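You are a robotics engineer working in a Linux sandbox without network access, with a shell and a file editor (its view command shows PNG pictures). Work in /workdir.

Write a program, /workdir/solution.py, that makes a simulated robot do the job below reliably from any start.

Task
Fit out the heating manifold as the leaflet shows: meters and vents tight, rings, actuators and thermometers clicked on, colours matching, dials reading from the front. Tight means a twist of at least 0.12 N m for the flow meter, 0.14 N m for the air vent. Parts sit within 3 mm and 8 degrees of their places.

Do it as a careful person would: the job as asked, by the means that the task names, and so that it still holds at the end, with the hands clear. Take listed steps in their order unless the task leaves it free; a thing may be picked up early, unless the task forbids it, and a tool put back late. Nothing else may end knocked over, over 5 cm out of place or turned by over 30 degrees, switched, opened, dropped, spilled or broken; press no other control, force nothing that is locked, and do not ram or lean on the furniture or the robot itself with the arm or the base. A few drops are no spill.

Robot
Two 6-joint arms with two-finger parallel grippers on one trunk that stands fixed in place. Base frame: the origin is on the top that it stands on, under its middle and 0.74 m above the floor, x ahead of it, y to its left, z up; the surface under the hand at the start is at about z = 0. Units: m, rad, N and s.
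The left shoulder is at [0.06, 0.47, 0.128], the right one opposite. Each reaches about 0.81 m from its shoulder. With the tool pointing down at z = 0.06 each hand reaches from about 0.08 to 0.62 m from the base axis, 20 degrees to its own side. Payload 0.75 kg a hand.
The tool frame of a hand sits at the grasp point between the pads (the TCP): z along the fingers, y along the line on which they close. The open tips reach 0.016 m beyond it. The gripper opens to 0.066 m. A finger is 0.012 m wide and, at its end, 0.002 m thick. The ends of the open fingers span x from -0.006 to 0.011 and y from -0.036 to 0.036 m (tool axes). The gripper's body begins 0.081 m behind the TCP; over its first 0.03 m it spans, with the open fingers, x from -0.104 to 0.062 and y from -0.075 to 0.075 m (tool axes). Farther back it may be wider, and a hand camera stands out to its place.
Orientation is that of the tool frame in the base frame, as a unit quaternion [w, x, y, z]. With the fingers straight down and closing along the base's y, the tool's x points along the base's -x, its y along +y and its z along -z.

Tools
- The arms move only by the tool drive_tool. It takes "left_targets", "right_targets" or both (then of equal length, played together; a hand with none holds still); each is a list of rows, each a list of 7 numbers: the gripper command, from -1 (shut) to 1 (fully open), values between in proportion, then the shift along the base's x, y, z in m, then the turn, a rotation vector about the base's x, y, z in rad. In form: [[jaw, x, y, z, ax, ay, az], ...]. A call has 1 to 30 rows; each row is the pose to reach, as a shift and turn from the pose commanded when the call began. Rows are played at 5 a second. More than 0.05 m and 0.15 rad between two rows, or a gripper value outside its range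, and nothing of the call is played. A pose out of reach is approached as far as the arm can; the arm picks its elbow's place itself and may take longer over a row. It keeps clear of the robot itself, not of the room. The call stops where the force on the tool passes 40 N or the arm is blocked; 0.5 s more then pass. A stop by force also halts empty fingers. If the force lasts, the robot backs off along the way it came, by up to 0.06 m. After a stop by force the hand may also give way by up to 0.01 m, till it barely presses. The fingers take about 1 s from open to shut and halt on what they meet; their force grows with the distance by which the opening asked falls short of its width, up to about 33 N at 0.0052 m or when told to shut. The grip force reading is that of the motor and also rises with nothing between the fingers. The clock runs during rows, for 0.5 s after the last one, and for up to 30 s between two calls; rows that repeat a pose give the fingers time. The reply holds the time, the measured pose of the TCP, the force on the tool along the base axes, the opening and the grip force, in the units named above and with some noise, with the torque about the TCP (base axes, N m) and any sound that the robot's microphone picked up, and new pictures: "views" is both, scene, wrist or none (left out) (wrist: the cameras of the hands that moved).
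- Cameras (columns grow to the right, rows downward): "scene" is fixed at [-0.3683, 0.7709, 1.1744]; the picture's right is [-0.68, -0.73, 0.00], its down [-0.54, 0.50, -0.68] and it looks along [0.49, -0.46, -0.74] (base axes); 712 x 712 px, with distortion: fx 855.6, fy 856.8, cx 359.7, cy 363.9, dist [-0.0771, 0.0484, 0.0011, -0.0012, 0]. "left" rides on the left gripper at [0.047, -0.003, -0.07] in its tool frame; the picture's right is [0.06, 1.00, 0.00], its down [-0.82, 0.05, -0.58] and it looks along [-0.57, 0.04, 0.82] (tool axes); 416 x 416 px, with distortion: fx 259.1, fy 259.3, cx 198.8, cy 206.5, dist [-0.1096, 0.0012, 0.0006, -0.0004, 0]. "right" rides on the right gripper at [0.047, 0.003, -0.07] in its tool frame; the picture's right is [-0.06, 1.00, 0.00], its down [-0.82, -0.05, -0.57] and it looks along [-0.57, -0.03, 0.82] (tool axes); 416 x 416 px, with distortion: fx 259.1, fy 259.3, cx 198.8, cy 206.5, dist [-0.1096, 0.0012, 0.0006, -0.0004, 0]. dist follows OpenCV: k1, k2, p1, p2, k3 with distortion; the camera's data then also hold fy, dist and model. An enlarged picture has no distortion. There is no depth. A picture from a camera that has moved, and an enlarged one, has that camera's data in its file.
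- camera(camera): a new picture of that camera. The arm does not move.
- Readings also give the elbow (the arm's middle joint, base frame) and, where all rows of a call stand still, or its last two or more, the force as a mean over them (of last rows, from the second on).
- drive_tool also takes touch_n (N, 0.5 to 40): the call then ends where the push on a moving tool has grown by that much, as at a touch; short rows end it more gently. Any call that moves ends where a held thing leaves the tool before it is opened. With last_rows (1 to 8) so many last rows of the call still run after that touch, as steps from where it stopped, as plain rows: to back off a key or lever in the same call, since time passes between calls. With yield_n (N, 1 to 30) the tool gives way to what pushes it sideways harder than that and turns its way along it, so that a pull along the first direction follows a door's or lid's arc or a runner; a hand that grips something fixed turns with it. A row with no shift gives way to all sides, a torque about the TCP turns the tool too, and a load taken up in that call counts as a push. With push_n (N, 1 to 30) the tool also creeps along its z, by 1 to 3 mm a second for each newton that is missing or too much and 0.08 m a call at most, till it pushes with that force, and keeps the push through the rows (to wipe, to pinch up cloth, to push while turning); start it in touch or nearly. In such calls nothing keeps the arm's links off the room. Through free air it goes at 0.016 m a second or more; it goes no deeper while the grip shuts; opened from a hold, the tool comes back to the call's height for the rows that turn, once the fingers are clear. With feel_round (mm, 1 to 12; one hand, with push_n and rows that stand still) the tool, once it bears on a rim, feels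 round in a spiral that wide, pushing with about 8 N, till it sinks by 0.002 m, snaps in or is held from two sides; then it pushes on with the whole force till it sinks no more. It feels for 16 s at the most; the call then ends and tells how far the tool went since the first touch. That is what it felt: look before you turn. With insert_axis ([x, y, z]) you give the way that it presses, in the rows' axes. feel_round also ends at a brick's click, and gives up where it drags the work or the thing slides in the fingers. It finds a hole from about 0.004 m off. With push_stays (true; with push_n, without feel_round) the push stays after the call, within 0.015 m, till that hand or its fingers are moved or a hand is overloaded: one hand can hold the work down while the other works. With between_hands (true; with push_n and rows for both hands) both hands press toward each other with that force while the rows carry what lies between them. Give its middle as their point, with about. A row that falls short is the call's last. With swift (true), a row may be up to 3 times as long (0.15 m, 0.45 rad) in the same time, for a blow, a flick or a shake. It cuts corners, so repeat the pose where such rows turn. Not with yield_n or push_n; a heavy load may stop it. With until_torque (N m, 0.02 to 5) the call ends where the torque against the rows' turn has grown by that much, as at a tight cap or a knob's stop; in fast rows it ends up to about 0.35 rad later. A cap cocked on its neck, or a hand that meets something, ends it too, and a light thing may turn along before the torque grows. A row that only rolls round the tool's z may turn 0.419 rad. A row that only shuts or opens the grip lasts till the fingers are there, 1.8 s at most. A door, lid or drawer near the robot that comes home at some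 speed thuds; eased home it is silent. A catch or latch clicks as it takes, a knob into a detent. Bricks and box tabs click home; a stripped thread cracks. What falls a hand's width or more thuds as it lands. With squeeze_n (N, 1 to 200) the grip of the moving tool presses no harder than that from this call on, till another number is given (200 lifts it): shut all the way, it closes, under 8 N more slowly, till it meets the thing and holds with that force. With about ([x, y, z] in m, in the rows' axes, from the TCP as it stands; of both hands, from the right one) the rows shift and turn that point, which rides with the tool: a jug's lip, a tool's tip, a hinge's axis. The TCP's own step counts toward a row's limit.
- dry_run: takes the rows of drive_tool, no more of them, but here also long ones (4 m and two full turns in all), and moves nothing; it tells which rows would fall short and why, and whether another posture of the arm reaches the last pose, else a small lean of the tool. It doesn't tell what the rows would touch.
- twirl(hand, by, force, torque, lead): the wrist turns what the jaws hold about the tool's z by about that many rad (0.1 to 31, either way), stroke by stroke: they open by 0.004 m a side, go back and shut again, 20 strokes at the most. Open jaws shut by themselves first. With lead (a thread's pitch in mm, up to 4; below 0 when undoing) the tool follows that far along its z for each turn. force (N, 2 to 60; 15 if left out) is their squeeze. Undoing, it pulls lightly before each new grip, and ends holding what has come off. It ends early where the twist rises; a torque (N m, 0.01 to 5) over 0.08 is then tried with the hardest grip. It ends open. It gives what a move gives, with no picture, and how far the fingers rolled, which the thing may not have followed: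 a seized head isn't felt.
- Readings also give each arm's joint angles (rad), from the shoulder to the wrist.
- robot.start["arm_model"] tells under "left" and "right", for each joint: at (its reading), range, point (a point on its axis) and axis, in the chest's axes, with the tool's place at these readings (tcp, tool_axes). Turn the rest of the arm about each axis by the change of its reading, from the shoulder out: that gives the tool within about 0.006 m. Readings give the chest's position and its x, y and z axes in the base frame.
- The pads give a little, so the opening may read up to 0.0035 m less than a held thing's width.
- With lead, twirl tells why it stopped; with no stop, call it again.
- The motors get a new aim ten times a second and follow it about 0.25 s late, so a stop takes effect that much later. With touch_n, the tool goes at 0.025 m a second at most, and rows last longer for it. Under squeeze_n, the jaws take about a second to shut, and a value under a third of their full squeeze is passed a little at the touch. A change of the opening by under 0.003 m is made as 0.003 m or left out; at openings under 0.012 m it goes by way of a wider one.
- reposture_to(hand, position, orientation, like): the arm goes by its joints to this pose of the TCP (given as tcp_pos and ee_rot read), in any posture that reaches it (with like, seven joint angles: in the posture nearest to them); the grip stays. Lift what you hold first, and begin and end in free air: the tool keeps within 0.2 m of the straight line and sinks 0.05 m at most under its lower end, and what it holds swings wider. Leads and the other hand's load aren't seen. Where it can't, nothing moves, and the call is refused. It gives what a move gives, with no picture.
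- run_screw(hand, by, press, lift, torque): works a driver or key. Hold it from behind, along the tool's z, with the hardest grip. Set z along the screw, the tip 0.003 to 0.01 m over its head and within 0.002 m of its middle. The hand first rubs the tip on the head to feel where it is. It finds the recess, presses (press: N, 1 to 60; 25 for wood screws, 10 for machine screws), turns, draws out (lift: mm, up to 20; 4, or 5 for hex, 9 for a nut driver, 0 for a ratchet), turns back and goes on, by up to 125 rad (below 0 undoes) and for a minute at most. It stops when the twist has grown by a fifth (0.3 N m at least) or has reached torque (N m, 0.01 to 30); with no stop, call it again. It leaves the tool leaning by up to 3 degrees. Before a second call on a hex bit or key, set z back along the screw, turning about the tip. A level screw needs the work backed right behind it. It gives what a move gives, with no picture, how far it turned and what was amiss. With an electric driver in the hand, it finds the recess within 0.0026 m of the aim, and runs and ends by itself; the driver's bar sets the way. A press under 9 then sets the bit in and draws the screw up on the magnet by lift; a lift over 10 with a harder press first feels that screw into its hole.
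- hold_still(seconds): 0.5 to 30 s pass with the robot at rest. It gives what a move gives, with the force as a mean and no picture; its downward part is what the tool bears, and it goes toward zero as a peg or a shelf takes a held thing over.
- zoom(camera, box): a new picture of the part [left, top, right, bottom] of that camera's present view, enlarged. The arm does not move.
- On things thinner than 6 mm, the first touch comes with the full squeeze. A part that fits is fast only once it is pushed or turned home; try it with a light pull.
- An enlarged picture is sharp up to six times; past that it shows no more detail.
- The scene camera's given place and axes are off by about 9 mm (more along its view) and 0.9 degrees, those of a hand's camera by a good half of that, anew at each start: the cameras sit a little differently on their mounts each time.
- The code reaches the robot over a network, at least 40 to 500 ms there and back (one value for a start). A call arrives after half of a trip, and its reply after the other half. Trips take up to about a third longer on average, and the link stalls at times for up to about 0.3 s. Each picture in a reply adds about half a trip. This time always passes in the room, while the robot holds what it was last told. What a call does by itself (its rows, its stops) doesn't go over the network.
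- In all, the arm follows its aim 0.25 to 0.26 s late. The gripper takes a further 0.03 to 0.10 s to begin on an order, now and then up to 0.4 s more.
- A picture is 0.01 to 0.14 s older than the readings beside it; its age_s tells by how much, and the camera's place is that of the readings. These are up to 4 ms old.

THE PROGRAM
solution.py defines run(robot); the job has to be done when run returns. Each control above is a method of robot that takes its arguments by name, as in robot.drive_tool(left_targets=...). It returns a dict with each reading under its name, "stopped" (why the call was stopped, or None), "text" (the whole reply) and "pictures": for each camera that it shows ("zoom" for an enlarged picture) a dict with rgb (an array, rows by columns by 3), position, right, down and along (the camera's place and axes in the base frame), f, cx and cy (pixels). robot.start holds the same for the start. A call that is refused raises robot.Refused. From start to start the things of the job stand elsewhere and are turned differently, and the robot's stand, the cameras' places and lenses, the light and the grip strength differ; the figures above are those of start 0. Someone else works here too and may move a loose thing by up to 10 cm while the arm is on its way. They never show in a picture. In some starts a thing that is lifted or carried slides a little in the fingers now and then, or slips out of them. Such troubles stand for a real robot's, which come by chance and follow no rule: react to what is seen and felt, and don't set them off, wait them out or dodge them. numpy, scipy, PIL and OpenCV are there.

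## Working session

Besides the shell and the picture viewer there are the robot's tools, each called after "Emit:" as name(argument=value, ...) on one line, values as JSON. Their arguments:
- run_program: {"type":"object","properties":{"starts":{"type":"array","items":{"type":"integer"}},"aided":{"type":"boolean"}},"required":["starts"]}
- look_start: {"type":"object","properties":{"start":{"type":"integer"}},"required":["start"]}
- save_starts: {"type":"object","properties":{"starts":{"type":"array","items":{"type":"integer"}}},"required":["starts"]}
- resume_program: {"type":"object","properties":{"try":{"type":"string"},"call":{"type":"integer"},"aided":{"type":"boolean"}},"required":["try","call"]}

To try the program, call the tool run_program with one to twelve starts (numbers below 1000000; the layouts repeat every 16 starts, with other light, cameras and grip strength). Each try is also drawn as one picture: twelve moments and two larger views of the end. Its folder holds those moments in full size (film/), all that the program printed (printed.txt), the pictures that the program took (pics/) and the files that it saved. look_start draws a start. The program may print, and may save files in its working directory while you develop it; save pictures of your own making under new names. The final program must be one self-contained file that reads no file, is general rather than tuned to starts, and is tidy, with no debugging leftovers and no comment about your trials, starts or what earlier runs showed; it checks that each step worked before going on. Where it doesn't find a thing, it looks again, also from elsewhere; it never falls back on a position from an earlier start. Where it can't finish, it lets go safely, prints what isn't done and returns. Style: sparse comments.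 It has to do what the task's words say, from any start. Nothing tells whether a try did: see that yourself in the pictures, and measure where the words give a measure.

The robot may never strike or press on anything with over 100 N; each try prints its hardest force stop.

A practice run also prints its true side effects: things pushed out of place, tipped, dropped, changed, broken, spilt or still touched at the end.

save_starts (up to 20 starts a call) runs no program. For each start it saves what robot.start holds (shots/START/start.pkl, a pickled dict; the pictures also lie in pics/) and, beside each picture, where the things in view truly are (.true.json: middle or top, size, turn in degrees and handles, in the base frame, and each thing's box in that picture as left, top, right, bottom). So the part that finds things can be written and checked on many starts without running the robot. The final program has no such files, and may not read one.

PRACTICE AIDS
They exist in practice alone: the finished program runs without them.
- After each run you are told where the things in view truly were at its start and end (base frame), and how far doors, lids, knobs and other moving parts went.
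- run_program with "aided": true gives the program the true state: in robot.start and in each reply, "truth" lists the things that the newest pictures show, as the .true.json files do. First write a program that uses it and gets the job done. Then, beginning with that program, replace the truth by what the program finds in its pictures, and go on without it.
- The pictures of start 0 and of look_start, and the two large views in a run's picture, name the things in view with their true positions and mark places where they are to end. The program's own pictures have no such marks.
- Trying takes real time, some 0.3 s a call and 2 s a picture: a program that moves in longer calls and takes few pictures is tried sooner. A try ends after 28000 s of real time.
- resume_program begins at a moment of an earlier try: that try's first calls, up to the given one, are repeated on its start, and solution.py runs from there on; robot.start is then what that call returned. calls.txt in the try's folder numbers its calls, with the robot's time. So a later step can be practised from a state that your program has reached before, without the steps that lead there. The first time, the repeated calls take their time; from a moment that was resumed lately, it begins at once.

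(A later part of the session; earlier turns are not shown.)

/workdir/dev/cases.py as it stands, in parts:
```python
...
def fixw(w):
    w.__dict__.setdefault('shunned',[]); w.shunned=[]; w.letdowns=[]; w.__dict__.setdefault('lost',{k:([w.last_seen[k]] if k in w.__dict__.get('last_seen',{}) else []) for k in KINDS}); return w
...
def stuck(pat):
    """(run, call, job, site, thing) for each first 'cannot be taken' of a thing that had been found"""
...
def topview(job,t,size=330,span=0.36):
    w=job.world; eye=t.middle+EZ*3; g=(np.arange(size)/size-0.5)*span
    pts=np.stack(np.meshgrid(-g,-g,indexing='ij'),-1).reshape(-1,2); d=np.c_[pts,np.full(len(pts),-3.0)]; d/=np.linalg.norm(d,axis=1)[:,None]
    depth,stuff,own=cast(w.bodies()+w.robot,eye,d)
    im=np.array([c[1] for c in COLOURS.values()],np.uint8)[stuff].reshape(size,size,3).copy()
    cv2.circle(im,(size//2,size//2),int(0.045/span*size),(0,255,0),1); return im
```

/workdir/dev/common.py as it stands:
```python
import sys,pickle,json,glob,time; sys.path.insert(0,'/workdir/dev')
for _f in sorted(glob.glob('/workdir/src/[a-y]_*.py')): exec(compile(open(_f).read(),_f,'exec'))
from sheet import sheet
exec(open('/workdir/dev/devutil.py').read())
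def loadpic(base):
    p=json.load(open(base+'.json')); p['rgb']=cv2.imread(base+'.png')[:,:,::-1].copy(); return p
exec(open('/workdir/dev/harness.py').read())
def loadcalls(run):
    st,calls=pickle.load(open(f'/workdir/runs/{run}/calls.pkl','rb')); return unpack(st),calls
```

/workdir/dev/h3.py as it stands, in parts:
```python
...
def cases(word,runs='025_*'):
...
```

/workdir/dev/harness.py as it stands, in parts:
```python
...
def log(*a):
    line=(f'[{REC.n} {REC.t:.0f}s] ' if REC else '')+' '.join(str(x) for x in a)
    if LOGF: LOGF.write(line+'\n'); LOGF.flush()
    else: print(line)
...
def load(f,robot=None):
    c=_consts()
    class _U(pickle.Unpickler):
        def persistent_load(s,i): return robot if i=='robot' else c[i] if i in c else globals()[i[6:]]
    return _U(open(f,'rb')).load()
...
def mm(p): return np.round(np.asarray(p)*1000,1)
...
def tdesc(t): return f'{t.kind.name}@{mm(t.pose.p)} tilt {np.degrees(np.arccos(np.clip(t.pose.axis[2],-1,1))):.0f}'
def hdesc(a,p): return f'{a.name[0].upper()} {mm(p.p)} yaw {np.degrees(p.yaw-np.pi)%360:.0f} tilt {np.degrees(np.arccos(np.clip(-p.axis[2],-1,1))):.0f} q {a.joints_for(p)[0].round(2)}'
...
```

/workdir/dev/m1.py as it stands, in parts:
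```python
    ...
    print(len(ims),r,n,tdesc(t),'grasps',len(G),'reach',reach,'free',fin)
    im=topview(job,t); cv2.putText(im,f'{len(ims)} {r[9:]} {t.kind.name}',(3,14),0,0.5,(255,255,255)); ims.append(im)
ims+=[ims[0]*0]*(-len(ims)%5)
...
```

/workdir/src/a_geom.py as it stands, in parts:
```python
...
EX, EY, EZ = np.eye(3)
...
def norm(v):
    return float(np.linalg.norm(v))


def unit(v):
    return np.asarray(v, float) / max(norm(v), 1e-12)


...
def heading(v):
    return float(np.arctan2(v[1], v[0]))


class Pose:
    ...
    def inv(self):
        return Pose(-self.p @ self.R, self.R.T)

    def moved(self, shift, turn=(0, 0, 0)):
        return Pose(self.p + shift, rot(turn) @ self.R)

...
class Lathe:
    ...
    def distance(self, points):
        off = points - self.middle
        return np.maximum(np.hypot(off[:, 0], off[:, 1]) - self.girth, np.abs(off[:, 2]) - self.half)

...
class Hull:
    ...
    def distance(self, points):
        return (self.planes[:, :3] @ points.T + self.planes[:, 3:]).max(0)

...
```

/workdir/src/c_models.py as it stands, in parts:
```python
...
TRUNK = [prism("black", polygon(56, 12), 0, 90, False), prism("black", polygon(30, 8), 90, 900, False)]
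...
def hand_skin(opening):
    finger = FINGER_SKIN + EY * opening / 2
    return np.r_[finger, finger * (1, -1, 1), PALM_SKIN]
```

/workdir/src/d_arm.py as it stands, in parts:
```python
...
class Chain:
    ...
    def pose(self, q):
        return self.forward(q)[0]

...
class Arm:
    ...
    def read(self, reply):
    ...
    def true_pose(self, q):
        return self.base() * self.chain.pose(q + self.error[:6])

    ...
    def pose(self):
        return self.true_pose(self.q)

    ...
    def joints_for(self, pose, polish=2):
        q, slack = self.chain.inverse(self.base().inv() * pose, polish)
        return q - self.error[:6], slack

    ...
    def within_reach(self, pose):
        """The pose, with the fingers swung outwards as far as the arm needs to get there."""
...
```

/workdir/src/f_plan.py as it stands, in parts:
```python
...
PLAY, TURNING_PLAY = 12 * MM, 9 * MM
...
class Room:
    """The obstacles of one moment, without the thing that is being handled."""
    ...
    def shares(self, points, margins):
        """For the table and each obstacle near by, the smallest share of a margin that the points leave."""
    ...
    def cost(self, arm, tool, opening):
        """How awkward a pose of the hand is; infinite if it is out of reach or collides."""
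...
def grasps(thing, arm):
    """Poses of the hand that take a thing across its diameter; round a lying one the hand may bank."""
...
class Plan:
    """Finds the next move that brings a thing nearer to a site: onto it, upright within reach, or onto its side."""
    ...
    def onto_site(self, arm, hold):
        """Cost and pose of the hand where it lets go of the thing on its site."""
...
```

```bash
cd /workdir; grep -n "yellow actuator on its valve" runs/039_start1222/log.txt | head -3; awk '/===== yellow actuator/{f=1} f' runs/039_start1222/log.txt | grep -vE "bear|settle" | cut -c1-170 | head -50; tail -12 runs/039_start1222/log.txt | cut -c1-200
```

```text
561:[1086 1464s] ===== yellow actuator on its valve real 1522
636:[1151 1637s] NOT DONE yellow actuator on its valve
1031:[1460 2286s] PRINT Not done: yellow actuator on its valve
[1086 1464s] ===== yellow actuator on its valve real 1522
[1086 1464s] -- fetch
[1087 1464s]    permits True cramp -442.2 L [  68.2 -141.3   44.4] yaw 105 tilt 11 q [ 1.53  1.04  0.49 -0.02  1.42 -2.89] every row is in reach
[1087 1464s] choose yellow actuator@[  69.4 -145.7   -0. ] tilt 0 L [  68.2 -141.3   44.4] yaw 105 tilt 11 q [ 1.53  1.04  0.49 -0.02  1.42 -2.89]
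[1091 1485s]    sight False 0/0.00 cam change [0. 0. 0. 0. 0. 0.] local [0. 0. 0.]
[1092 1485s]    permits True cramp -441.0 L [  70.  -139.9   44.8] yaw 105 tilt 11 q [ 1.53  1.03  0.51 -0.02  1.41 -2.9 ] every row is in reach
[1099 1495s]    shut 40.7
[1100 1496s] -- deliver
[1100 1496s] PRINT Trying again after: no free way
[1100 1496s] MISHAP w 40.7 L [  71.  -138.8   55.4] yaw 105 tilt 11 q [ 1.53  1.04  0.45 -0.03  1.47 -2.9 ]
[1103 1507s] -- deliver
[1103 1507s] PRINT Trying again after: no free way
[1103 1507s] MISHAP w 40.7 L [  70.5 -141.1  103.6] yaw 105 tilt 15 q [ 1.53  0.97  0.45 -0.02  1.48 -2.91]
[1106 1517s] -- deliver
[1106 1517s] PRINT Trying again after: no free way
[1106 1517s] MISHAP w 40.7 L [  71.  -140.4  144.1] yaw 105 tilt 18 q [ 1.52  0.9   0.46 -0.02  1.48 -2.91]
[1109 1527s] -- deliver
[1109 1527s] PRINT Trying again after: no free way
[1109 1527s] MISHAP w 40.7 L [  70.5 -139.7  164.3] yaw 105 tilt 20 q [ 1.52  0.87  0.46 -0.02  1.48 -2.91]
[1112 1536s] -- deliver
[1112 1536s] PRINT Trying again after: no free way
[1112 1536s] MISHAP w 40.7 L [  71.1 -139.1  165.7] yaw 105 tilt 20 q [ 1.53  0.87  0.44 -0.02  1.49 -2.9 ]
[1115 1545s] -- deliver
[1115 1545s] PRINT Trying again after: no free way
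[1115 1545s] MISHAP w 40.7 L [  70.6 -138.2  163. ] yaw 105 tilt 20 q [ 1.52  0.87  0.46 -0.02  1.48 -2.91]
[1118 1555s] -- deliver
[1118 1555s] PRINT Trying again after: no free way
[1118 1555s] MISHAP w 40.7 L [  70.8 -137.6  171.6] yaw 105 tilt 20 q [ 1.52  0.86  0.43 -0.02  1.5  -2.91]
[1121 1564s] -- deliver
[1121 1564s] PRINT Trying again after: no free way
[1121 1564s] MISHAP w 40.7 L [  70.4 -136.   172.9] yaw 105 tilt 20 q [ 1.52  0.86  0.44 -0.02  1.51 -2.91]
[1124 1572s] -- deliver
[1124 1572s] PRINT Trying again after: no free way
[1124 1572s] MISHAP w 40.7 L [  70.3 -134.5  177.4] yaw 106 tilt 20 q [ 1.52  0.87  0.41 -0.02  1.53 -2.9 ]
[1127 1582s] -- deliver
[1127 1582s] PRINT Trying again after: no free way
[1127 1582s] MISHAP w 40.7 L [  70.1 -134.4  179.1] yaw 105 tilt 21 q [ 1.52  0.82  0.49 -0.01  1.48 -2.91]
[1130 1590s] -- deliver
[1130 1590s] PRINT Trying again after: no free way
[1130 1590s] MISHAP w 40.7 L [  70.3 -135.9  172.2] yaw 105 tilt 20 q [ 1.52  0.84  0.48 -0.01  1.48 -2.91]
[1133 1600s] -- deliver
[1133 1600s] PRINT Trying again after: no free way
[1133 1600s] MISHAP w 40.7 L [  70.5 -134.6  171.7] yaw 105 tilt 20 q [ 1.52  0.84  0.47 -0.01  1.49 -2.91]
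[1136 1609s] -- deliver
[1137 1609s]    permits True cramp -393.9 L [180.6 -42.4  44.5] yaw 285 tilt 0 q [1.3  0.77 1.   0.02 1.38 0.02] every row is in reach
[1138 1609s]    permits True cramp -373.4 L [180.1 -40.3  45.9] yaw 285 tilt 11 q [1.3  0.61 1.3  0.02 1.04 0.02] every row is in reach
[1138 1609s] PRINT Trying again after: no free way
[1138 1609s] MISHAP w 40.5 L [  70.6 -131.7  174.5] yaw 105 tilt 19 q [ 1.52  0.84  0.47 -0.01  1.51 -2.91]
[1141 1618s] -- deliver
[1142 1618s]    permits True cramp -383.6 L [181.8 -41.8  44.5] yaw 315 tilt 0 q [1.3  0.77 1.   0.02 1.38 0.54] every row is in reach
[1454 2266s] MISHAP w 40.3 L [  72.7 -112.4  291.2] yaw 112 tilt 30 q [ 1.52  0.65  0.47 -0.    1.5  -2.84]
[1455 2273s]    bear 0 miss [-0.1 -0.1 -1.8] F [ 0.3 -7.7  3.4] origin z 250.5
[1457 2276s] PRINT Trying again after: no free way
[1457 2276s] MISHAP w 40.3 L [  72.6 -113.3  287.7] yaw 112 tilt 30 q [ 1.52  0.64  0.49 -0.    1.49 -2.84]
[1458 2284s]    bear 0 miss [ 0.   0.2 -0.4] F [ 0.6 -7.7  2.5] origin z 248.3
[1460 2286s] PRINT Not done: yellow actuator on its valve
[1460 2286s] PRINT Not done: green actuator on its valve
[1460 2286s] PRINT Not done: orange actuator on its valve
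[1460 2286s] PRINT Not done: purple actuator on its valve
[1460 2286s] PRINT Not done: red thermometer on the supply bar
[1460 2286s] PRINT Not done: blue thermometer on the return bar
[1460 2286s] cpu {'way': 415, 'refine': 15, 'find_furniture': 7, 'route': 14, 'sight': 8, 'guesses': 45, 'survey': 63, 'lookout': 5, 'attempt': 585, 'read_dial': 0, 'search': 21, 'permits': 2, 'choose
```

```bash
cd /workdir; export OMP_NUM_THREADS=1 OPENBLAS_NUM_THREADS=1; cat > dev/k14.py <<'E'
exec(open('/workdir/dev/cases.py').read())
r='039_start1222'
for c in (1100,1109):
    job=load(f'runs/{r}/ck_{c}.pkl'); w=fixw(job.world); arm=job.active
    site=next(s for s in w.sites if not s.done); kind=site.kind
    plan=Plan(w,job.arms,arm.held,site); cost,tool=plan.onto_site(arm,arm.hold); goal=tool*arm.hold
    above=Pose([*goal.p[:2],kind.rim],goal.R).moved(EZ*0.016)*arm.hold.inv()
    print('start',hdesc(arm,arm.pose),'goal',hdesc(arm,above),'trunk',mm(w.robot[0][1].p),'shoulder',mm(arm.shoulder))
    room=Room(w,arm.held); outline=np.r_[hand_skin(arm.width),arm.hold(kind.corners)]
    def raised(pose, height, reach=1.0):
        out = (pose.p - arm.shoulder) * (1, 1, 0)
        p = arm.shoulder + unit(out) * np.clip(norm(out), 0, reach)
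        return Pose([*p[:2], pose.p[2] + max(height - pose(outline)[:, 2].min(), 0)], pose.R)
    for h in (0.08,0.15):
        cs=[raised(arm.pose,h),raised(above,h)]
        way=arm.way(cs[1:],arm.joints_for(arm.within_reach(cs[0]))[0],0.025)
        for q in way:
            P=arm.true_pose(q); pts=P(outline)
            print(h,hdesc(arm,P),q.round(2),'trunk %.0f'%(1000*min(s.distance(w.robot[0][1].inv()(pts)).min() for s in TRUNK)),room.shares(pts,0.022).min().round(2))
E
python dev/k14.py 2>&1 | cut -c1-200 | head -50
```

```text
start L [  71.  -138.8   55.4] yaw 105 tilt 11 q [ 1.53  1.04  0.45 -0.03  1.47 -2.9 ] goal L [205.7 310.7 132.2] yaw 300 tilt 12 q [ 0.84 -0.2   2.14 -0.01  1.42 -0.17] trunk [-24.6  17.3   0. ] shou
0.08 L [  71.  -138.8  122.5] yaw 105 tilt 16 q [ 1.53  0.93  0.47 -0.03  1.48 -2.9 ] [ 1.53  0.93  0.47 -0.03  1.48 -2.9 ] trunk 13 0.57
0.08 L [  92.3 -117.1  123. ] yaw 116 tilt 15 q [ 1.49  0.79  0.71 -0.03  1.39 -2.75] [ 1.49  0.79  0.71 -0.03  1.39 -2.75] trunk 9 0.43
0.08 L [112.2 -94.6 123.6] yaw 126 tilt 13 q [ 1.45  0.7   0.87 -0.03  1.35 -2.61] [ 1.45  0.7   0.87 -0.03  1.35 -2.61] trunk 11 0.51
0.08 L [130.4 -71.6 124.1] yaw 136 tilt 12 q [ 1.42  0.63  1.   -0.03  1.32 -2.47] [ 1.42  0.63  1.   -0.03  1.32 -2.47] trunk 18 0.82
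0.08 L [147.1 -48.1 124.6] yaw 146 tilt 10 q [ 1.38  0.56  1.11 -0.03  1.3  -2.32] [ 1.38  0.56  1.11 -0.03  1.3  -2.32] trunk 26 1.0
0.08 L [162.1 -24.1 125.1] yaw 156 tilt 9 q [ 1.34  0.5   1.21 -0.03  1.29 -2.18] [ 1.34  0.5   1.21 -0.03  1.29 -2.18] trunk 36 1.0
0.08 L [175.5   0.3 125.6] yaw 167 tilt 8 q [ 1.31  0.44  1.3  -0.03  1.28 -2.04] [ 1.31  0.44  1.3  -0.03  1.28 -2.04] trunk 56 1.0
0.08 L [187.3  24.9 126.1] yaw 177 tilt 6 q [ 1.27  0.39  1.39 -0.03  1.28 -1.89] [ 1.27  0.39  1.39 -0.03  1.28 -1.89] trunk 68 1.0
0.08 L [197.5  49.7 126.6] yaw 187 tilt 5 q [ 1.24  0.33  1.46 -0.03  1.28 -1.75] [ 1.24  0.33  1.46 -0.03  1.28 -1.75] trunk 81 0.3
0.08 L [206.   74.6 127.1] yaw 197 tilt 4 q [ 1.2   0.28  1.54 -0.03  1.28 -1.61] [ 1.2   0.28  1.54 -0.03  1.28 -1.61] trunk 97 -0.57
0.08 L [213.   99.5 127.6] yaw 207 tilt 3 q [ 1.16  0.23  1.61 -0.02  1.28 -1.46] [ 1.16  0.23  1.61 -0.02  1.28 -1.46] trunk 107 -0.43
0.08 L [218.3 124.3 128.1] yaw 218 tilt 3 q [ 1.13  0.18  1.68 -0.02  1.29 -1.32] [ 1.13  0.18  1.68 -0.02  1.29 -1.32] trunk 111 -0.11
0.08 L [222.  149.  128.7] yaw 228 tilt 3 q [ 1.09  0.13  1.74 -0.02  1.3  -1.18] [ 1.09  0.13  1.74 -0.02  1.3  -1.18] trunk 115 0.12
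0.08 L [224.2 173.4 129.2] yaw 238 tilt 4 q [ 1.06  0.09  1.8  -0.02  1.31 -1.03] [ 1.06  0.09  1.8  -0.02  1.31 -1.03] trunk 115 0.2
0.08 L [224.8 197.6 129.7] yaw 248 tilt 5 q [ 1.02  0.04  1.86 -0.02  1.32 -0.89] [ 1.02  0.04  1.86 -0.02  1.32 -0.89] trunk 119 0.15
0.08 L [223.9 221.3 130.2] yaw 259 tilt 6 q [ 0.98 -0.01  1.92 -0.02  1.34 -0.75] [ 0.98 -0.01  1.92 -0.02  1.34 -0.75] trunk 133 0.25
0.08 L [221.5 244.5 130.7] yaw 269 tilt 8 q [ 0.95 -0.06  1.98 -0.02  1.35 -0.6 ] [ 0.95 -0.06  1.98 -0.02  1.35 -0.6 ] trunk 147 0.15
0.08 L [217.7 267.2 131.2] yaw 279 tilt 9 q [ 0.91 -0.11  2.04 -0.02  1.37 -0.46] [ 0.91 -0.11  2.04 -0.02  1.37 -0.46] trunk 166 0.24
0.08 L [212.4 289.2 131.7] yaw 290 tilt 10 q [ 0.88 -0.16  2.09 -0.01  1.39 -0.31] [ 0.88 -0.16  2.09 -0.01  1.39 -0.31] trunk 185 0.22
0.08 L [205.7 310.7 132.2] yaw 300 tilt 12 q [ 0.84 -0.2   2.14 -0.01  1.42 -0.17] [ 0.84 -0.2   2.14 -0.01  1.42 -0.17] trunk 210 0.27
0.15 L [  71.  -138.8  192.5] yaw 106 tilt 23 q [ 1.53  0.83  0.43 -0.03  1.49 -2.9 ] [ 1.53  0.83  0.43 -0.03  1.49 -2.9 ] trunk 1 0.03
0.15 L [  92.3 -117.1  192.5] yaw 116 tilt 21 q [ 1.49  0.7   0.67 -0.03  1.41 -2.75] [ 1.49  0.7   0.67 -0.03  1.41 -2.75] trunk -2 -0.11
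0.15 L [112.2 -94.6 192.5] yaw 127 tilt 19 q [ 1.45  0.62  0.82 -0.03  1.38 -2.61] [ 1.45  0.62  0.82 -0.03  1.38 -2.61] trunk -2 -0.07
0.15 L [130.4 -71.6 192.5] yaw 137 tilt 18 q [ 1.42  0.54  0.94 -0.03  1.37 -2.47] [ 1.42  0.54  0.94 -0.03  1.37 -2.47] trunk 5 0.24
0.15 L [147.1 -48.1 192.5] yaw 147 tilt 16 q [ 1.38  0.48  1.04 -0.03  1.36 -2.32] [ 1.38  0.48  1.04 -0.03  1.36 -2.32] trunk 14 0.62
0.15 L [162.1 -24.1 192.5] yaw 157 tilt 14 q [ 1.35  0.42  1.13 -0.03  1.36 -2.18] [ 1.35  0.42  1.13 -0.03  1.36 -2.18] trunk 29 1.0
0.15 L [175.5   0.3 192.4] yaw 167 tilt 12 q [ 1.31  0.36  1.21 -0.03  1.37 -2.04] [ 1.31  0.36  1.21 -0.03  1.37 -2.04] trunk 48 1.0
0.15 L [187.3  24.9 192.4] yaw 177 tilt 11 q [ 1.27  0.31  1.29 -0.03  1.38 -1.9 ] [ 1.27  0.31  1.29 -0.03  1.38 -1.9 ] trunk 64 1.0
0.15 L [197.5  49.7 192.4] yaw 187 tilt 9 q [ 1.24  0.26  1.36 -0.03  1.39 -1.75] [ 1.24  0.26  1.36 -0.03  1.39 -1.75] trunk 79 1.0
0.15 L [206.   74.6 192.4] yaw 197 tilt 7 q [ 1.2   0.21  1.43 -0.03  1.4  -1.61] [ 1.2   0.21  1.43 -0.03  1.4  -1.61] trunk 97 1.0
0.15 L [213.   99.5 192.4] yaw 208 tilt 5 q [ 1.16  0.16  1.5  -0.03  1.41 -1.47] [ 1.16  0.16  1.5  -0.03  1.41 -1.47] trunk 107 1.0
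0.15 L [218.3 124.3 192.4] yaw 218 tilt 4 q [ 1.13  0.11  1.56 -0.02  1.43 -1.32] [ 1.13  0.11  1.56 -0.02  1.43 -1.32] trunk 111 1.0
0.15 L [222.  149.  192.3] yaw 228 tilt 3 q [ 1.09  0.06  1.62 -0.02  1.45 -1.18] [ 1.09  0.06  1.62 -0.02  1.45 -1.18] trunk 117 1.0
0.15 L [224.2 173.4 192.3] yaw 238 tilt 3 q [ 1.06  0.02  1.67 -0.02  1.47 -1.04] [ 1.06  0.02  1.67 -0.02  1.47 -1.04] trunk 127 1.0
0.15 L [224.8 197.6 192.3] yaw 249 tilt 4 q [ 1.02 -0.03  1.73 -0.02  1.49 -0.89] [ 1.02 -0.03  1.73 -0.02  1.49 -0.89] trunk 140 1.0
0.15 L [223.9 221.3 192.3] yaw 259 tilt 5 q [ 0.98 -0.07  1.78 -0.02  1.52 -0.75] [ 0.98 -0.07  1.78 -0.02  1.52 -0.75] trunk 156 1.0
0.15 L [221.5 244.5 192.3] yaw 269 tilt 7 q [ 0.95 -0.12  1.84 -0.02  1.54 -0.61] [ 0.95 -0.12  1.84 -0.02  1.54 -0.61] trunk 173 1.0
0.15 L [217.7 267.2 192.2] yaw 279 tilt 8 q [ 0.91 -0.17  1.89 -0.02  1.57 -0.47] [ 0.91 -0.17  1.89 -0.02  1.57 -0.47] trunk 170 1.0
0.15 L [212.4 289.2 192.2] yaw 290 tilt 10 q [ 0.88 -0.21  1.94 -0.01  1.59 -0.32] [ 0.88 -0.21  1.94 -0.01  1.59 -0.32] trunk 189 1.0
0.15 L [205.7 310.7 192.2] yaw 300 tilt 12 q [ 0.84 -0.26  1.98 -0.01  1.62 -0.18] [ 0.84 -0.26  1.98 -0.01  1.62 -0.18] trunk 212 1.0
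start L [  70.5 -139.7  164.3] yaw 105 tilt 20 q [ 1.52  0.87  0.46 -0.02  1.48 -2.91] goal L [205.7 310.7 132.2] yaw 300 tilt 12 q [ 0.84 -0.2   2.14 -0.01  1.42 -0.17] trunk [-24.6  17.3   0. ] shou
0.08 L [  70.5 -139.7  164.3] yaw 105 tilt 20 q [ 1.52  0.87  0.46 -0.02  1.48 -2.91] [ 1.52  0.87  0.46 -0.02  1.48 -2.91] trunk 5 0.21
0.08 L [  92.  -117.9  162.6] yaw 116 tilt 19 q [ 1.49  0.74  0.7  -0.02  1.39 -2.76] [ 1.49  0.74  0.7  -0.02  1.39 -2.76] trunk 2 0.08
0.08 L [111.9 -95.5 160.9] yaw 126 tilt 17 q [ 1.45  0.65  0.86 -0.02  1.35 -2.62] [ 1.45  0.65  0.86 -0.02  1.35 -2.62] trunk 4 0.16
0.08 L [130.2 -72.4 159.2] yaw 136 tilt 15 q [ 1.42  0.57  0.99 -0.02  1.33 -2.47] [ 1.42  0.57  0.99 -0.02  1.33 -2.47] trunk 10 0.48
0.08 L [146.9 -48.8 157.5] yaw 146 tilt 14 q [ 1.38  0.51  1.1  -0.02  1.31 -2.33] [ 1.38  0.51  1.1  -0.02  1.31 -2.33] trunk 19 0.85
0.08 L [162.  -24.8 155.8] yaw 157 tilt 12 q [ 1.34  0.45  1.19 -0.02  1.3  -2.19] [ 1.34  0.45  1.19 -0.02  1.3  -2.19] trunk 33 1.0
0.08 L [175.4  -0.4 154.1] yaw 167 tilt 10 q [ 1.31  0.39  1.29 -0.02  1.29 -2.04] [ 1.31  0.39  1.29 -0.02  1.29 -2.04] trunk 52 1.0
0.08 L [187.3  24.3 152.5] yaw 177 tilt 9 q [ 1.27  0.34  1.37 -0.02  1.29 -1.9 ] [ 1.27  0.34  1.37 -0.02  1.29 -1.9 ] trunk 66 1.0
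```

```bash
cd /workdir; for f in runs/0[23]*/log.txt; do grep -H -A1 "STOPPED.*left the tool" $f | grep -v "^--" | head -0; done; python - <<'E'
import glob,re
n=0
for f in sorted(glob.glob('/workdir/runs/0*/log.txt')):
    L=open(f).read().split('\n')
    full=sum('=====' in l for l in L)
    for i,l in enumerate(L):
        if ('STOPPED' in l and 'left the tool' in l) or 'has left the fingers' in l:
            if any('DROP' in x for x in L[max(0,i-3):i]): continue
            prev=[x for x in L[:i] if 'choose' in x][-1]
            mis=next((x for x in L[i:] if 'MISHAP' in x),'')
            fo=next((x for x in L[i:] if 'found' in x),'')
            print(f.split('/')[-2],re.sub(r'\s+',' ',prev.split('choose')[1].split('tilt')[0]),'|',l.split('STOPPED:')[-1][:20],'|',re.sub(r'\s+',' ',mis.split('MISHAP')[-1].split('yaw')[0]),'|',re.sub(r'\s+',' ',fo.split('found')[-1].split('view')[0]))
E
```

```text
021_start0  flow meter@[394.7 388.5 18. ]  |  stopped in row 7 (r |  None w 7.5 R [363.6 -49.4 91.8]  | 
021_start0  flow meter@[394.7 388.5 18. ]  |  stopped in row 11 ( |  None w 24.0 R [372.2 -35.4 91.9]  | 
021_start0  flow meter@[383.6 440.4 18.2]  |  stopped in row 5 (l |  ('stopped in row 4 (left hand): the arm was blocked (hand on something outside); the commanded pose is now the measured one',) w 34.0 L [372.4 -12. 114.7]  | 
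021_start0  flow meter@[383.6 440.4 18.2]  |  stopped in row 7 (l |  ('stopped in row 4 (left hand): the arm was blocked (hand on something outside); the commanded pose is now the measured one',) w 34.0 L [372.4 -12. 114.7]  | 
021_start0  flow meter@[383.6 440.4 18.2]  |  stopped in row 5 (l |  ('stopped in row 4 (left hand): the arm was blocked (hand on something outside); the commanded pose is now the measured one',) w 34.0 L [372.4 -12. 114.7]  | 
021_start0  flow meter@[383.6 440.4 18.2]  |  stopped in row 7 (l |  ('stopped in row 11 (left hand): the force on the tool passed its limit at 57 N (the readings are from after the stop); the commanded pose is now the measured one',) w 33.0 L [362.3 53.7 123.6]  | 
021_start0  flow meter@[383.6 440.4 18.2]  |  stopped in row 6 (l |  ('stopped in row 11 (left hand): the force on the tool passed its limit at 57 N (the readings are from after the stop); the commanded pose is now the measured one',) w 33.0 L [362.3 53.7 123.6]  | 
021_start0  flow meter@[361. 544.7 18. ]  |  stopped in row 7 (l |  ('the flow meter for yellow does not get tight',) w 34.0 L [366.6 163. 103.6]  | 
021_start0  flow meter@[361. 544.7 18. ]  |  stopped in row 6 (l |  ('the flow meter for yellow does not get tight',) w 34.0 L [366.6 163. 103.6]  | 
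021_start0  flow meter@[361. 544.7 18. ]  |  stopped in row 7 (l |  ('the flow meter for yellow does not get tight',) w 34.0 L [366.6 163. 103.6]  | 
021_start0  flow meter@[361. 544.7 18. ]  |  stopped in row 5 (l |  ('the flow meter for yellow does not get tight',) w 34.0 L [366.6 163. 103.6]  | 
021_start0  flow meter@[361. 544.7 18. ]  |  stopped in row 7 (l |  ('the flow meter for yellow does not get tight',) w 34.0 L [366.6 163. 103.6]  | 
021_start0  flow meter@[361. 544.7 18. ]  |  stopped in row 5 (l |  ('the flow meter for yellow does not get tight',) w 34.0 L [366.6 163. 103.6]  | 
021_start0  flow meter@[361. 544.7 18. ]  |  stopped in row 7 (l |  ('the flow meter for yellow does not get tight',) w 34.0 L [366.6 163. 103.6]  | 
021_start0  flow meter@[361. 544.7 18. ]  |  stopped in row 5 (l |  ('the flow meter for yellow does not get tight',) w 34.0 L [366.6 163. 103.6]  | 
021_start0  flow meter@[361. 544.7 18. ]  |  stopped in row 7 (l |  ('the flow meter for yellow does not get tight',) w 34.0 L [366.6 163. 103.6]  | 
021_start0  flow meter@[361. 544.7 18. ]  |  stopped in row 6 (l |  ('the flow meter for yellow does not get tight',) w 34.0 L [366.6 163. 103.6]  | 
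021_start0  flow meter@[361. 544.7 18. ]  |  stopped in row 7 (l |  ('the flow meter for yellow does not get tight',) w 34.0 L [366.6 163. 103.6]  | 
021_start0  flow meter@[361. 544.7 18. ]  |  stopped in row 5 (l |  ('the flow meter for yellow does not get tight',) w 34.0 L [366.6 163. 103.6]  | 
021_start0  flow meter@[361. 544.7 18. ]  |  stopped in row 7 (l |  ('the flow meter for yellow does not get tight',) w 34.0 L [366.6 163. 103.6]  | 
021_start0  flow meter@[361. 544.7 18. ]  |  stopped in row 5 (l |  ('the flow meter for yellow does not get tight',) w 34.0 L [366.6 163. 103.6]  | 
021_start0  flow meter@[361. 544.7 18. ]  |  stopped in row 7 (l |  ('the flow meter for yellow does not get tight',) w 34.0 L [366.6 163. 103.6]  | 
021_start0  flow meter@[361. 544.7 18. ]  |  stopped in row 5 (l |  ('the flow meter for yellow does not get tight',) w 34.0 L [366.6 163. 103.6]  | 
021_start0  flow meter@[361. 544.7 18. ]  |  stopped in row 7 (l |  ('the flow meter for yellow does not get tight',) w 34.0 L [366.6 163. 103.6]  | 
021_start0  flow meter@[361. 544.7 18. ]  |  stopped in row 5 (l |  ('the flow meter for yellow does not get tight',) w 34.0 L [366.6 163. 103.6]  | 
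021_start0  flow meter@[361. 544.7 18. ]  |  stopped in row 7 (l |  ('the flow meter for yellow does not get tight',) w 34.0 L [366.6 163. 103.6]  | 
021_start0  flow meter@[361. 544.7 18. ]  |  stopped in row 5 (l |  ('the flow meter for yellow does not get tight',) w 34.0 L [366.6 163. 103.6]  | 
021_start0  flow meter@[361. 544.7 18. ]  |  stopped in row 7 (l |  ('the flow meter for yellow does not get tight',) w 34.0 L [366.6 163. 103.6]  | 
021_start0  flow meter@[361. 544.7 18. ]  |  stopped in row 5 (l |  ('the flow meter for yellow does not get tight',) w 34.0 L [366.6 163. 103.6]  | 
021_start0  flow meter@[361. 544.7 18. ]  |  stopped in row 7 (l |  ('the flow meter for yellow does not get tight',) w 34.0 L [366.6 163. 103.6]  | 
021_start0  flow meter@[361. 544.7 18. ]  |  stopped in row 5 (l |  ('the flow meter for yellow does not get tight',) w 34.0 L [366.6 163. 103.6]  | 
021_start0  flow meter@[361. 544.7 18. ]  |  stopped in row 7 (l |  ('the flow meter for yellow does not get tight',) w 34.0 L [366.6 163. 103.6]  | 
021_start0  flow meter@[361. 544.7 18. ]  |  stopped in row 5 (l |  ('the flow meter for yellow does not get tight',) w 34.0 L [366.6 163. 103.6]  | 
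021_start0  flow meter@[361. 544.7 18. ]  |  stopped in row 7 (l |  ('the flow meter for yellow does not get tight',) w 34.0 L [366.6 163. 103.6]  | 
021_start0  flow meter@[361. 544.7 18. ]  |  stopped in row 5 (l |  ('the flow meter for yellow does not get tight',) w 34.0 L [366.6 163. 103.6]  | 
021_start0  flow meter@[361. 544.7 18. ]  |  stopped in row 7 (l |  ('the flow meter for yellow does not get tight',) w 34.0 L [366.6 163. 103.6]  | 
021_start0  flow meter@[361. 544.7 18. ]  |  stopped in row 5 (l |  ('the flow meter for yellow does not get tight',) w 34.0 L [366.6 163. 103.6]  | 
021_start0  flow meter@[361. 544.7 18. ]  |  stopped in row 7 (l |  ('the flow meter for yellow does not get tight',) w 34.0 L [366.6 163. 103.6]  | 
021_start0  flow meter@[361. 544.7 18. ]  |  stopped in row 5 (l |  ('the flow meter for yellow does not get tight',) w 34.0 L [366.6 163. 103.6]  | 
021_start0  flow meter@[361. 544.7 18. ]  |  stopped in row 7 (l |  ('the flow meter for yellow does not get tight',) w 27.0 R [371.2 -91.7 111. ]  | 
021_start0  flow meter@[361. 544.7 18. ]  |  stopped in row 6 (l |  ('the flow meter for yellow does not get tight',) w 27.0 R [371.2 -91.7 111. ]  | 
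021_start11  air vent@[119.7 39.6 0.4]  |  stopped in row 19 ( |  ('the flow meter for yellow is not in its place',) w 27.4 R [ 268.8 -121. 114. ]  | 
027_start10  green actuator@[ 406.3 -174.8 0.1]  |  stopped in row 6 (r |  w 0.0 R [ 404.3 -150.5 194.1]  |  green actuator@[ 404.5 -184. -0.1] tilt 0 
027_start13  yellow actuator@[ 170. -320.7 0.3]  |  stopped in row 4 (r |  w 0.0 R [ 180.5 -268.3 123.7]  |  yellow actuator@[ 164.5 -309.8 21. ] tilt 90 
027_start14  yellow actuator@[ 125.3 -347.5 21. ]  |  stopped in row 2 (r |  | 
029_start23  flow meter@[388. 201.6 17.8]  |  stopped in row 18 ( |  w 0.0 L [158.8 -25.1 50. ]  |  flow meter@[151.3 -1.2 13.9] tilt 94 
029_start25  orange actuator@[ 293.3 -426.7 21.1]  |  stopped in row 2 (r |  w 0.0 L [378.4 245.6 148. ]  |  orange actuator@[ 295.2 -423. 21.2] tilt 90 
029_start30  purple actuator@[ 420.9 -366.9 0.1]  |  stopped in row 6 (r |  w 0.0 R [ 272.1 -104.8 141.3]  |  purple actuator@[ 438.3 -366.6 21. ] tilt 90 
029_start30  purple actuator@[ 420.9 -366.9 0.1]  | [1404 2216s] PRINT T |  w 0.0 R [ 272.1 -104.8 141.3]  |  purple actuator@[ 438.3 -366.6 21. ] tilt 90 
034_start1012  yellow actuator@[ 218.1 -411.4 -0. ]  |  stopped in row 7 (r |  w 0.0 R [ 233.5 -341.6 153.8]  |  yellow actuator@[ 238.3 -428.2 21. ] tilt 90 
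038_start1209  purple actuator@[ 389.1 -372.5 0. ]  |  stopped in row 6 (r |  w 0.0 R [ 386.6 -330.7 195.3]  |  purple actuator@[ 383.3 -344.2 21.1] tilt 90 
039_start1224  orange actuator@[ 305.2 -319.9 0.3]  |  stopped in row 5 (r |  w 0.0 R [ 312.2 -304. 197.4]  |  orange actuator@[ 313. -325.2 21.1] tilt 90 
039_start1225  air vent@[101.2 39.7 0.3]  |  stopped in row 5 (r |  w 0.0 R [118.2 35.2 193.3]  |  air vent@[106. 12.2 13.8] tilt 90 
039_start1228  air vent@[268. 353.3 18.3]  |  stopped in row 2 (l |  w 0.0 L [150.8 22.2 98.5]  |  air vent@[267.7 353.6 18.1] tilt 0 
039_start1230  flow meter@[412.6 294.9 29.7]  |  stopped in row 12 ( |  w 0.0 L [283.7 256.6 41.2]  |  flow meter@[285.8 296.6 13.9] tilt 94 
039_start1230  air vent@[120.8 19.1 0.3]  |  stopped in row 10 ( |  w 0.0 R [ 254.2 -167.9 162.5]  |  air vent@[ 30.5 -282.9 13.9] tilt 90 
039_start1230  yellow actuator@[119.9 -80.7 0.7]  |  stopped in row 7 (l |  w 0.0 L [218.5 -21.8 157.1]  |  yellow actuator@[ 92.6 -71.3 21. ] tilt 90 
039_start1231  green actuator@[ 374.7 -191.1 0.1]  |  stopped in row 5 (r |  w 0.0 R [ 373.4 -192.1 193.3]  |  green actuator@[ 350.5 -397. 20.9] tilt 90 
```

```bash
cd /workdir; export OMP_NUM_THREADS=1 OPENBLAS_NUM_THREADS=1; cat > dev/k15.py <<'E'
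exec(open('/workdir/dev/cases.py').read())
ims=[]
for r,n,job,site,t in stuck('039'):
    w=job.world; room=Room(w,t); op=t.kind.width+PLAY
    gs=[(room.cost(a,g,op),a,g) for a in job.arms if norm((t.middle-a.shoulder)[:2])<0.72 for g in grasps(t,a)]
    ok=[x for x in gs if x[0]<np.inf]
    print(len(ims),r,n,tdesc(t),'axis %.0f'%np.degrees(heading(t.pose.axis)),'r',[round(norm((t.middle-a.shoulder)[:2]),3) for a in job.arms],len(gs),len(ok),[(round(c,1),hdesc(a,g).split(' q')[0]) for c,a,g in sorted(ok,key=lambda x:x[0])[:2]],flush=True)
    im=topview(job,t,280); cv2.putText(im,f'{len(ims)} {r[9:]} {t.kind.name}',(2,12),0,0.45,(255,255,0)); ims.append(im)
ims+=[ims[0]*0]*(-len(ims)%6)
cv2.imwrite('v/a.png',np.vstack([np.hstack(ims[i:i+6]) for i in range(0,len(ims),6)])[:,:,::-1])
E
python dev/k15.py 2>&1 | cut -c1-260
```

```text
0 039_start1216 458 flow meter@[430.2 331.6  13.8] tilt 94 axis 4 r [0.4, 0.877] 80 0 []
1 039_start1216 2238 adapter ring@[397.5  86.   76. ] tilt 93 axis 179 r [0.503, 0.625] 160 0 []
2 039_start1216 2329 adapter ring@[338.6  50.5   3.3] tilt 0 axis 0 r [0.504, 0.568] 384 0 []
3 039_start1218 1060 lock collar@[305.3 134.1   3.3] tilt 0 axis 0 r [0.4, 0.678] 384 0 []
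4 039_start1218 1065 lock collar@[297.8 137.1  16.2] tilt 90 axis -2 r [0.396, 0.68] 160 0 []
5 039_start1218 2462 green actuator@[ 307.8 -202.7   21. ] tilt 90 axis -176 r [0.69, 0.37] 160 0 []
6 039_start1219 1198 adapter ring@[257.2 245.4  17.6] tilt 90 axis -175 r [0.307, 0.744] 80 0 []
7 039_start1223 1447 adapter ring@[295.   47.3  21.7] tilt 90 axis -24 r [0.501, 0.554] 160 0 []
8 039_start1223 2015 yellow actuator@[ 381.  -233.2   20.8] tilt 90 axis -128 r [0.799, 0.364] 80 0 []
9 039_start1223 3081 green actuator@[ 146.6 -360.4   21. ] tilt 90 axis -42 r [0.868, 0.13] 80 1 [(np.float64(7.9), 'R [ 172.2 -380.2   29.5] yaw 134 tilt 21')]
10 039_start1223 4210 red thermometer@[317.4 230.3   2.4] tilt 52 axis -20 r [0.375, 0.732] 160 0 []
11 039_start1224 418 flow meter@[435.9 211.4  13.9] tilt 94 axis 100 r [0.432, 0.805] 80 0 []
12 039_start1225 2811 adapter ring@[265.5   3.4  23.7] tilt 88 axis 5 r [0.53, 0.53] 160 0 []
13 039_start1227 451 flow meter@[402.2 141.5  13.6] tilt 94 axis 51 r [0.469, 0.728] 80 0 []
14 039_start1227 2292 yellow actuator@[148.5 369.1  21. ] tilt 90 axis -150 r [0.13, 0.827] 80 0 []
15 039_start1228 490 flow meter@[421.5 108.8  13.9] tilt 94 axis 104 r [0.45, 0.744] 80 0 []
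16 039_start1228 2229 adapter ring@[ 305.3 -152.6   21.6] tilt 90 axis -140 r [0.63, 0.431] 160 0 []
17 039_start1228 2376 adapter ring@[ 315.7 -185.3   75.5] tilt 90 axis -84 r [0.669, 0.412] 160 0 []
18 039_start1228 2383 adapter ring@[ 385.9 -175.9   21.6] tilt 90 axis -166 r [0.682, 0.465] 160 0 []
19 039_start1231 310 flow meter@[318.7 275.2  13.9] tilt 94 axis -11 r [0.324, 0.823] 80 0 []
20 039_start1231 2313 adapter ring@[345.9 -95.6  21.6] tilt 90 axis 82 r [0.596, 0.502] 160 0 []
```

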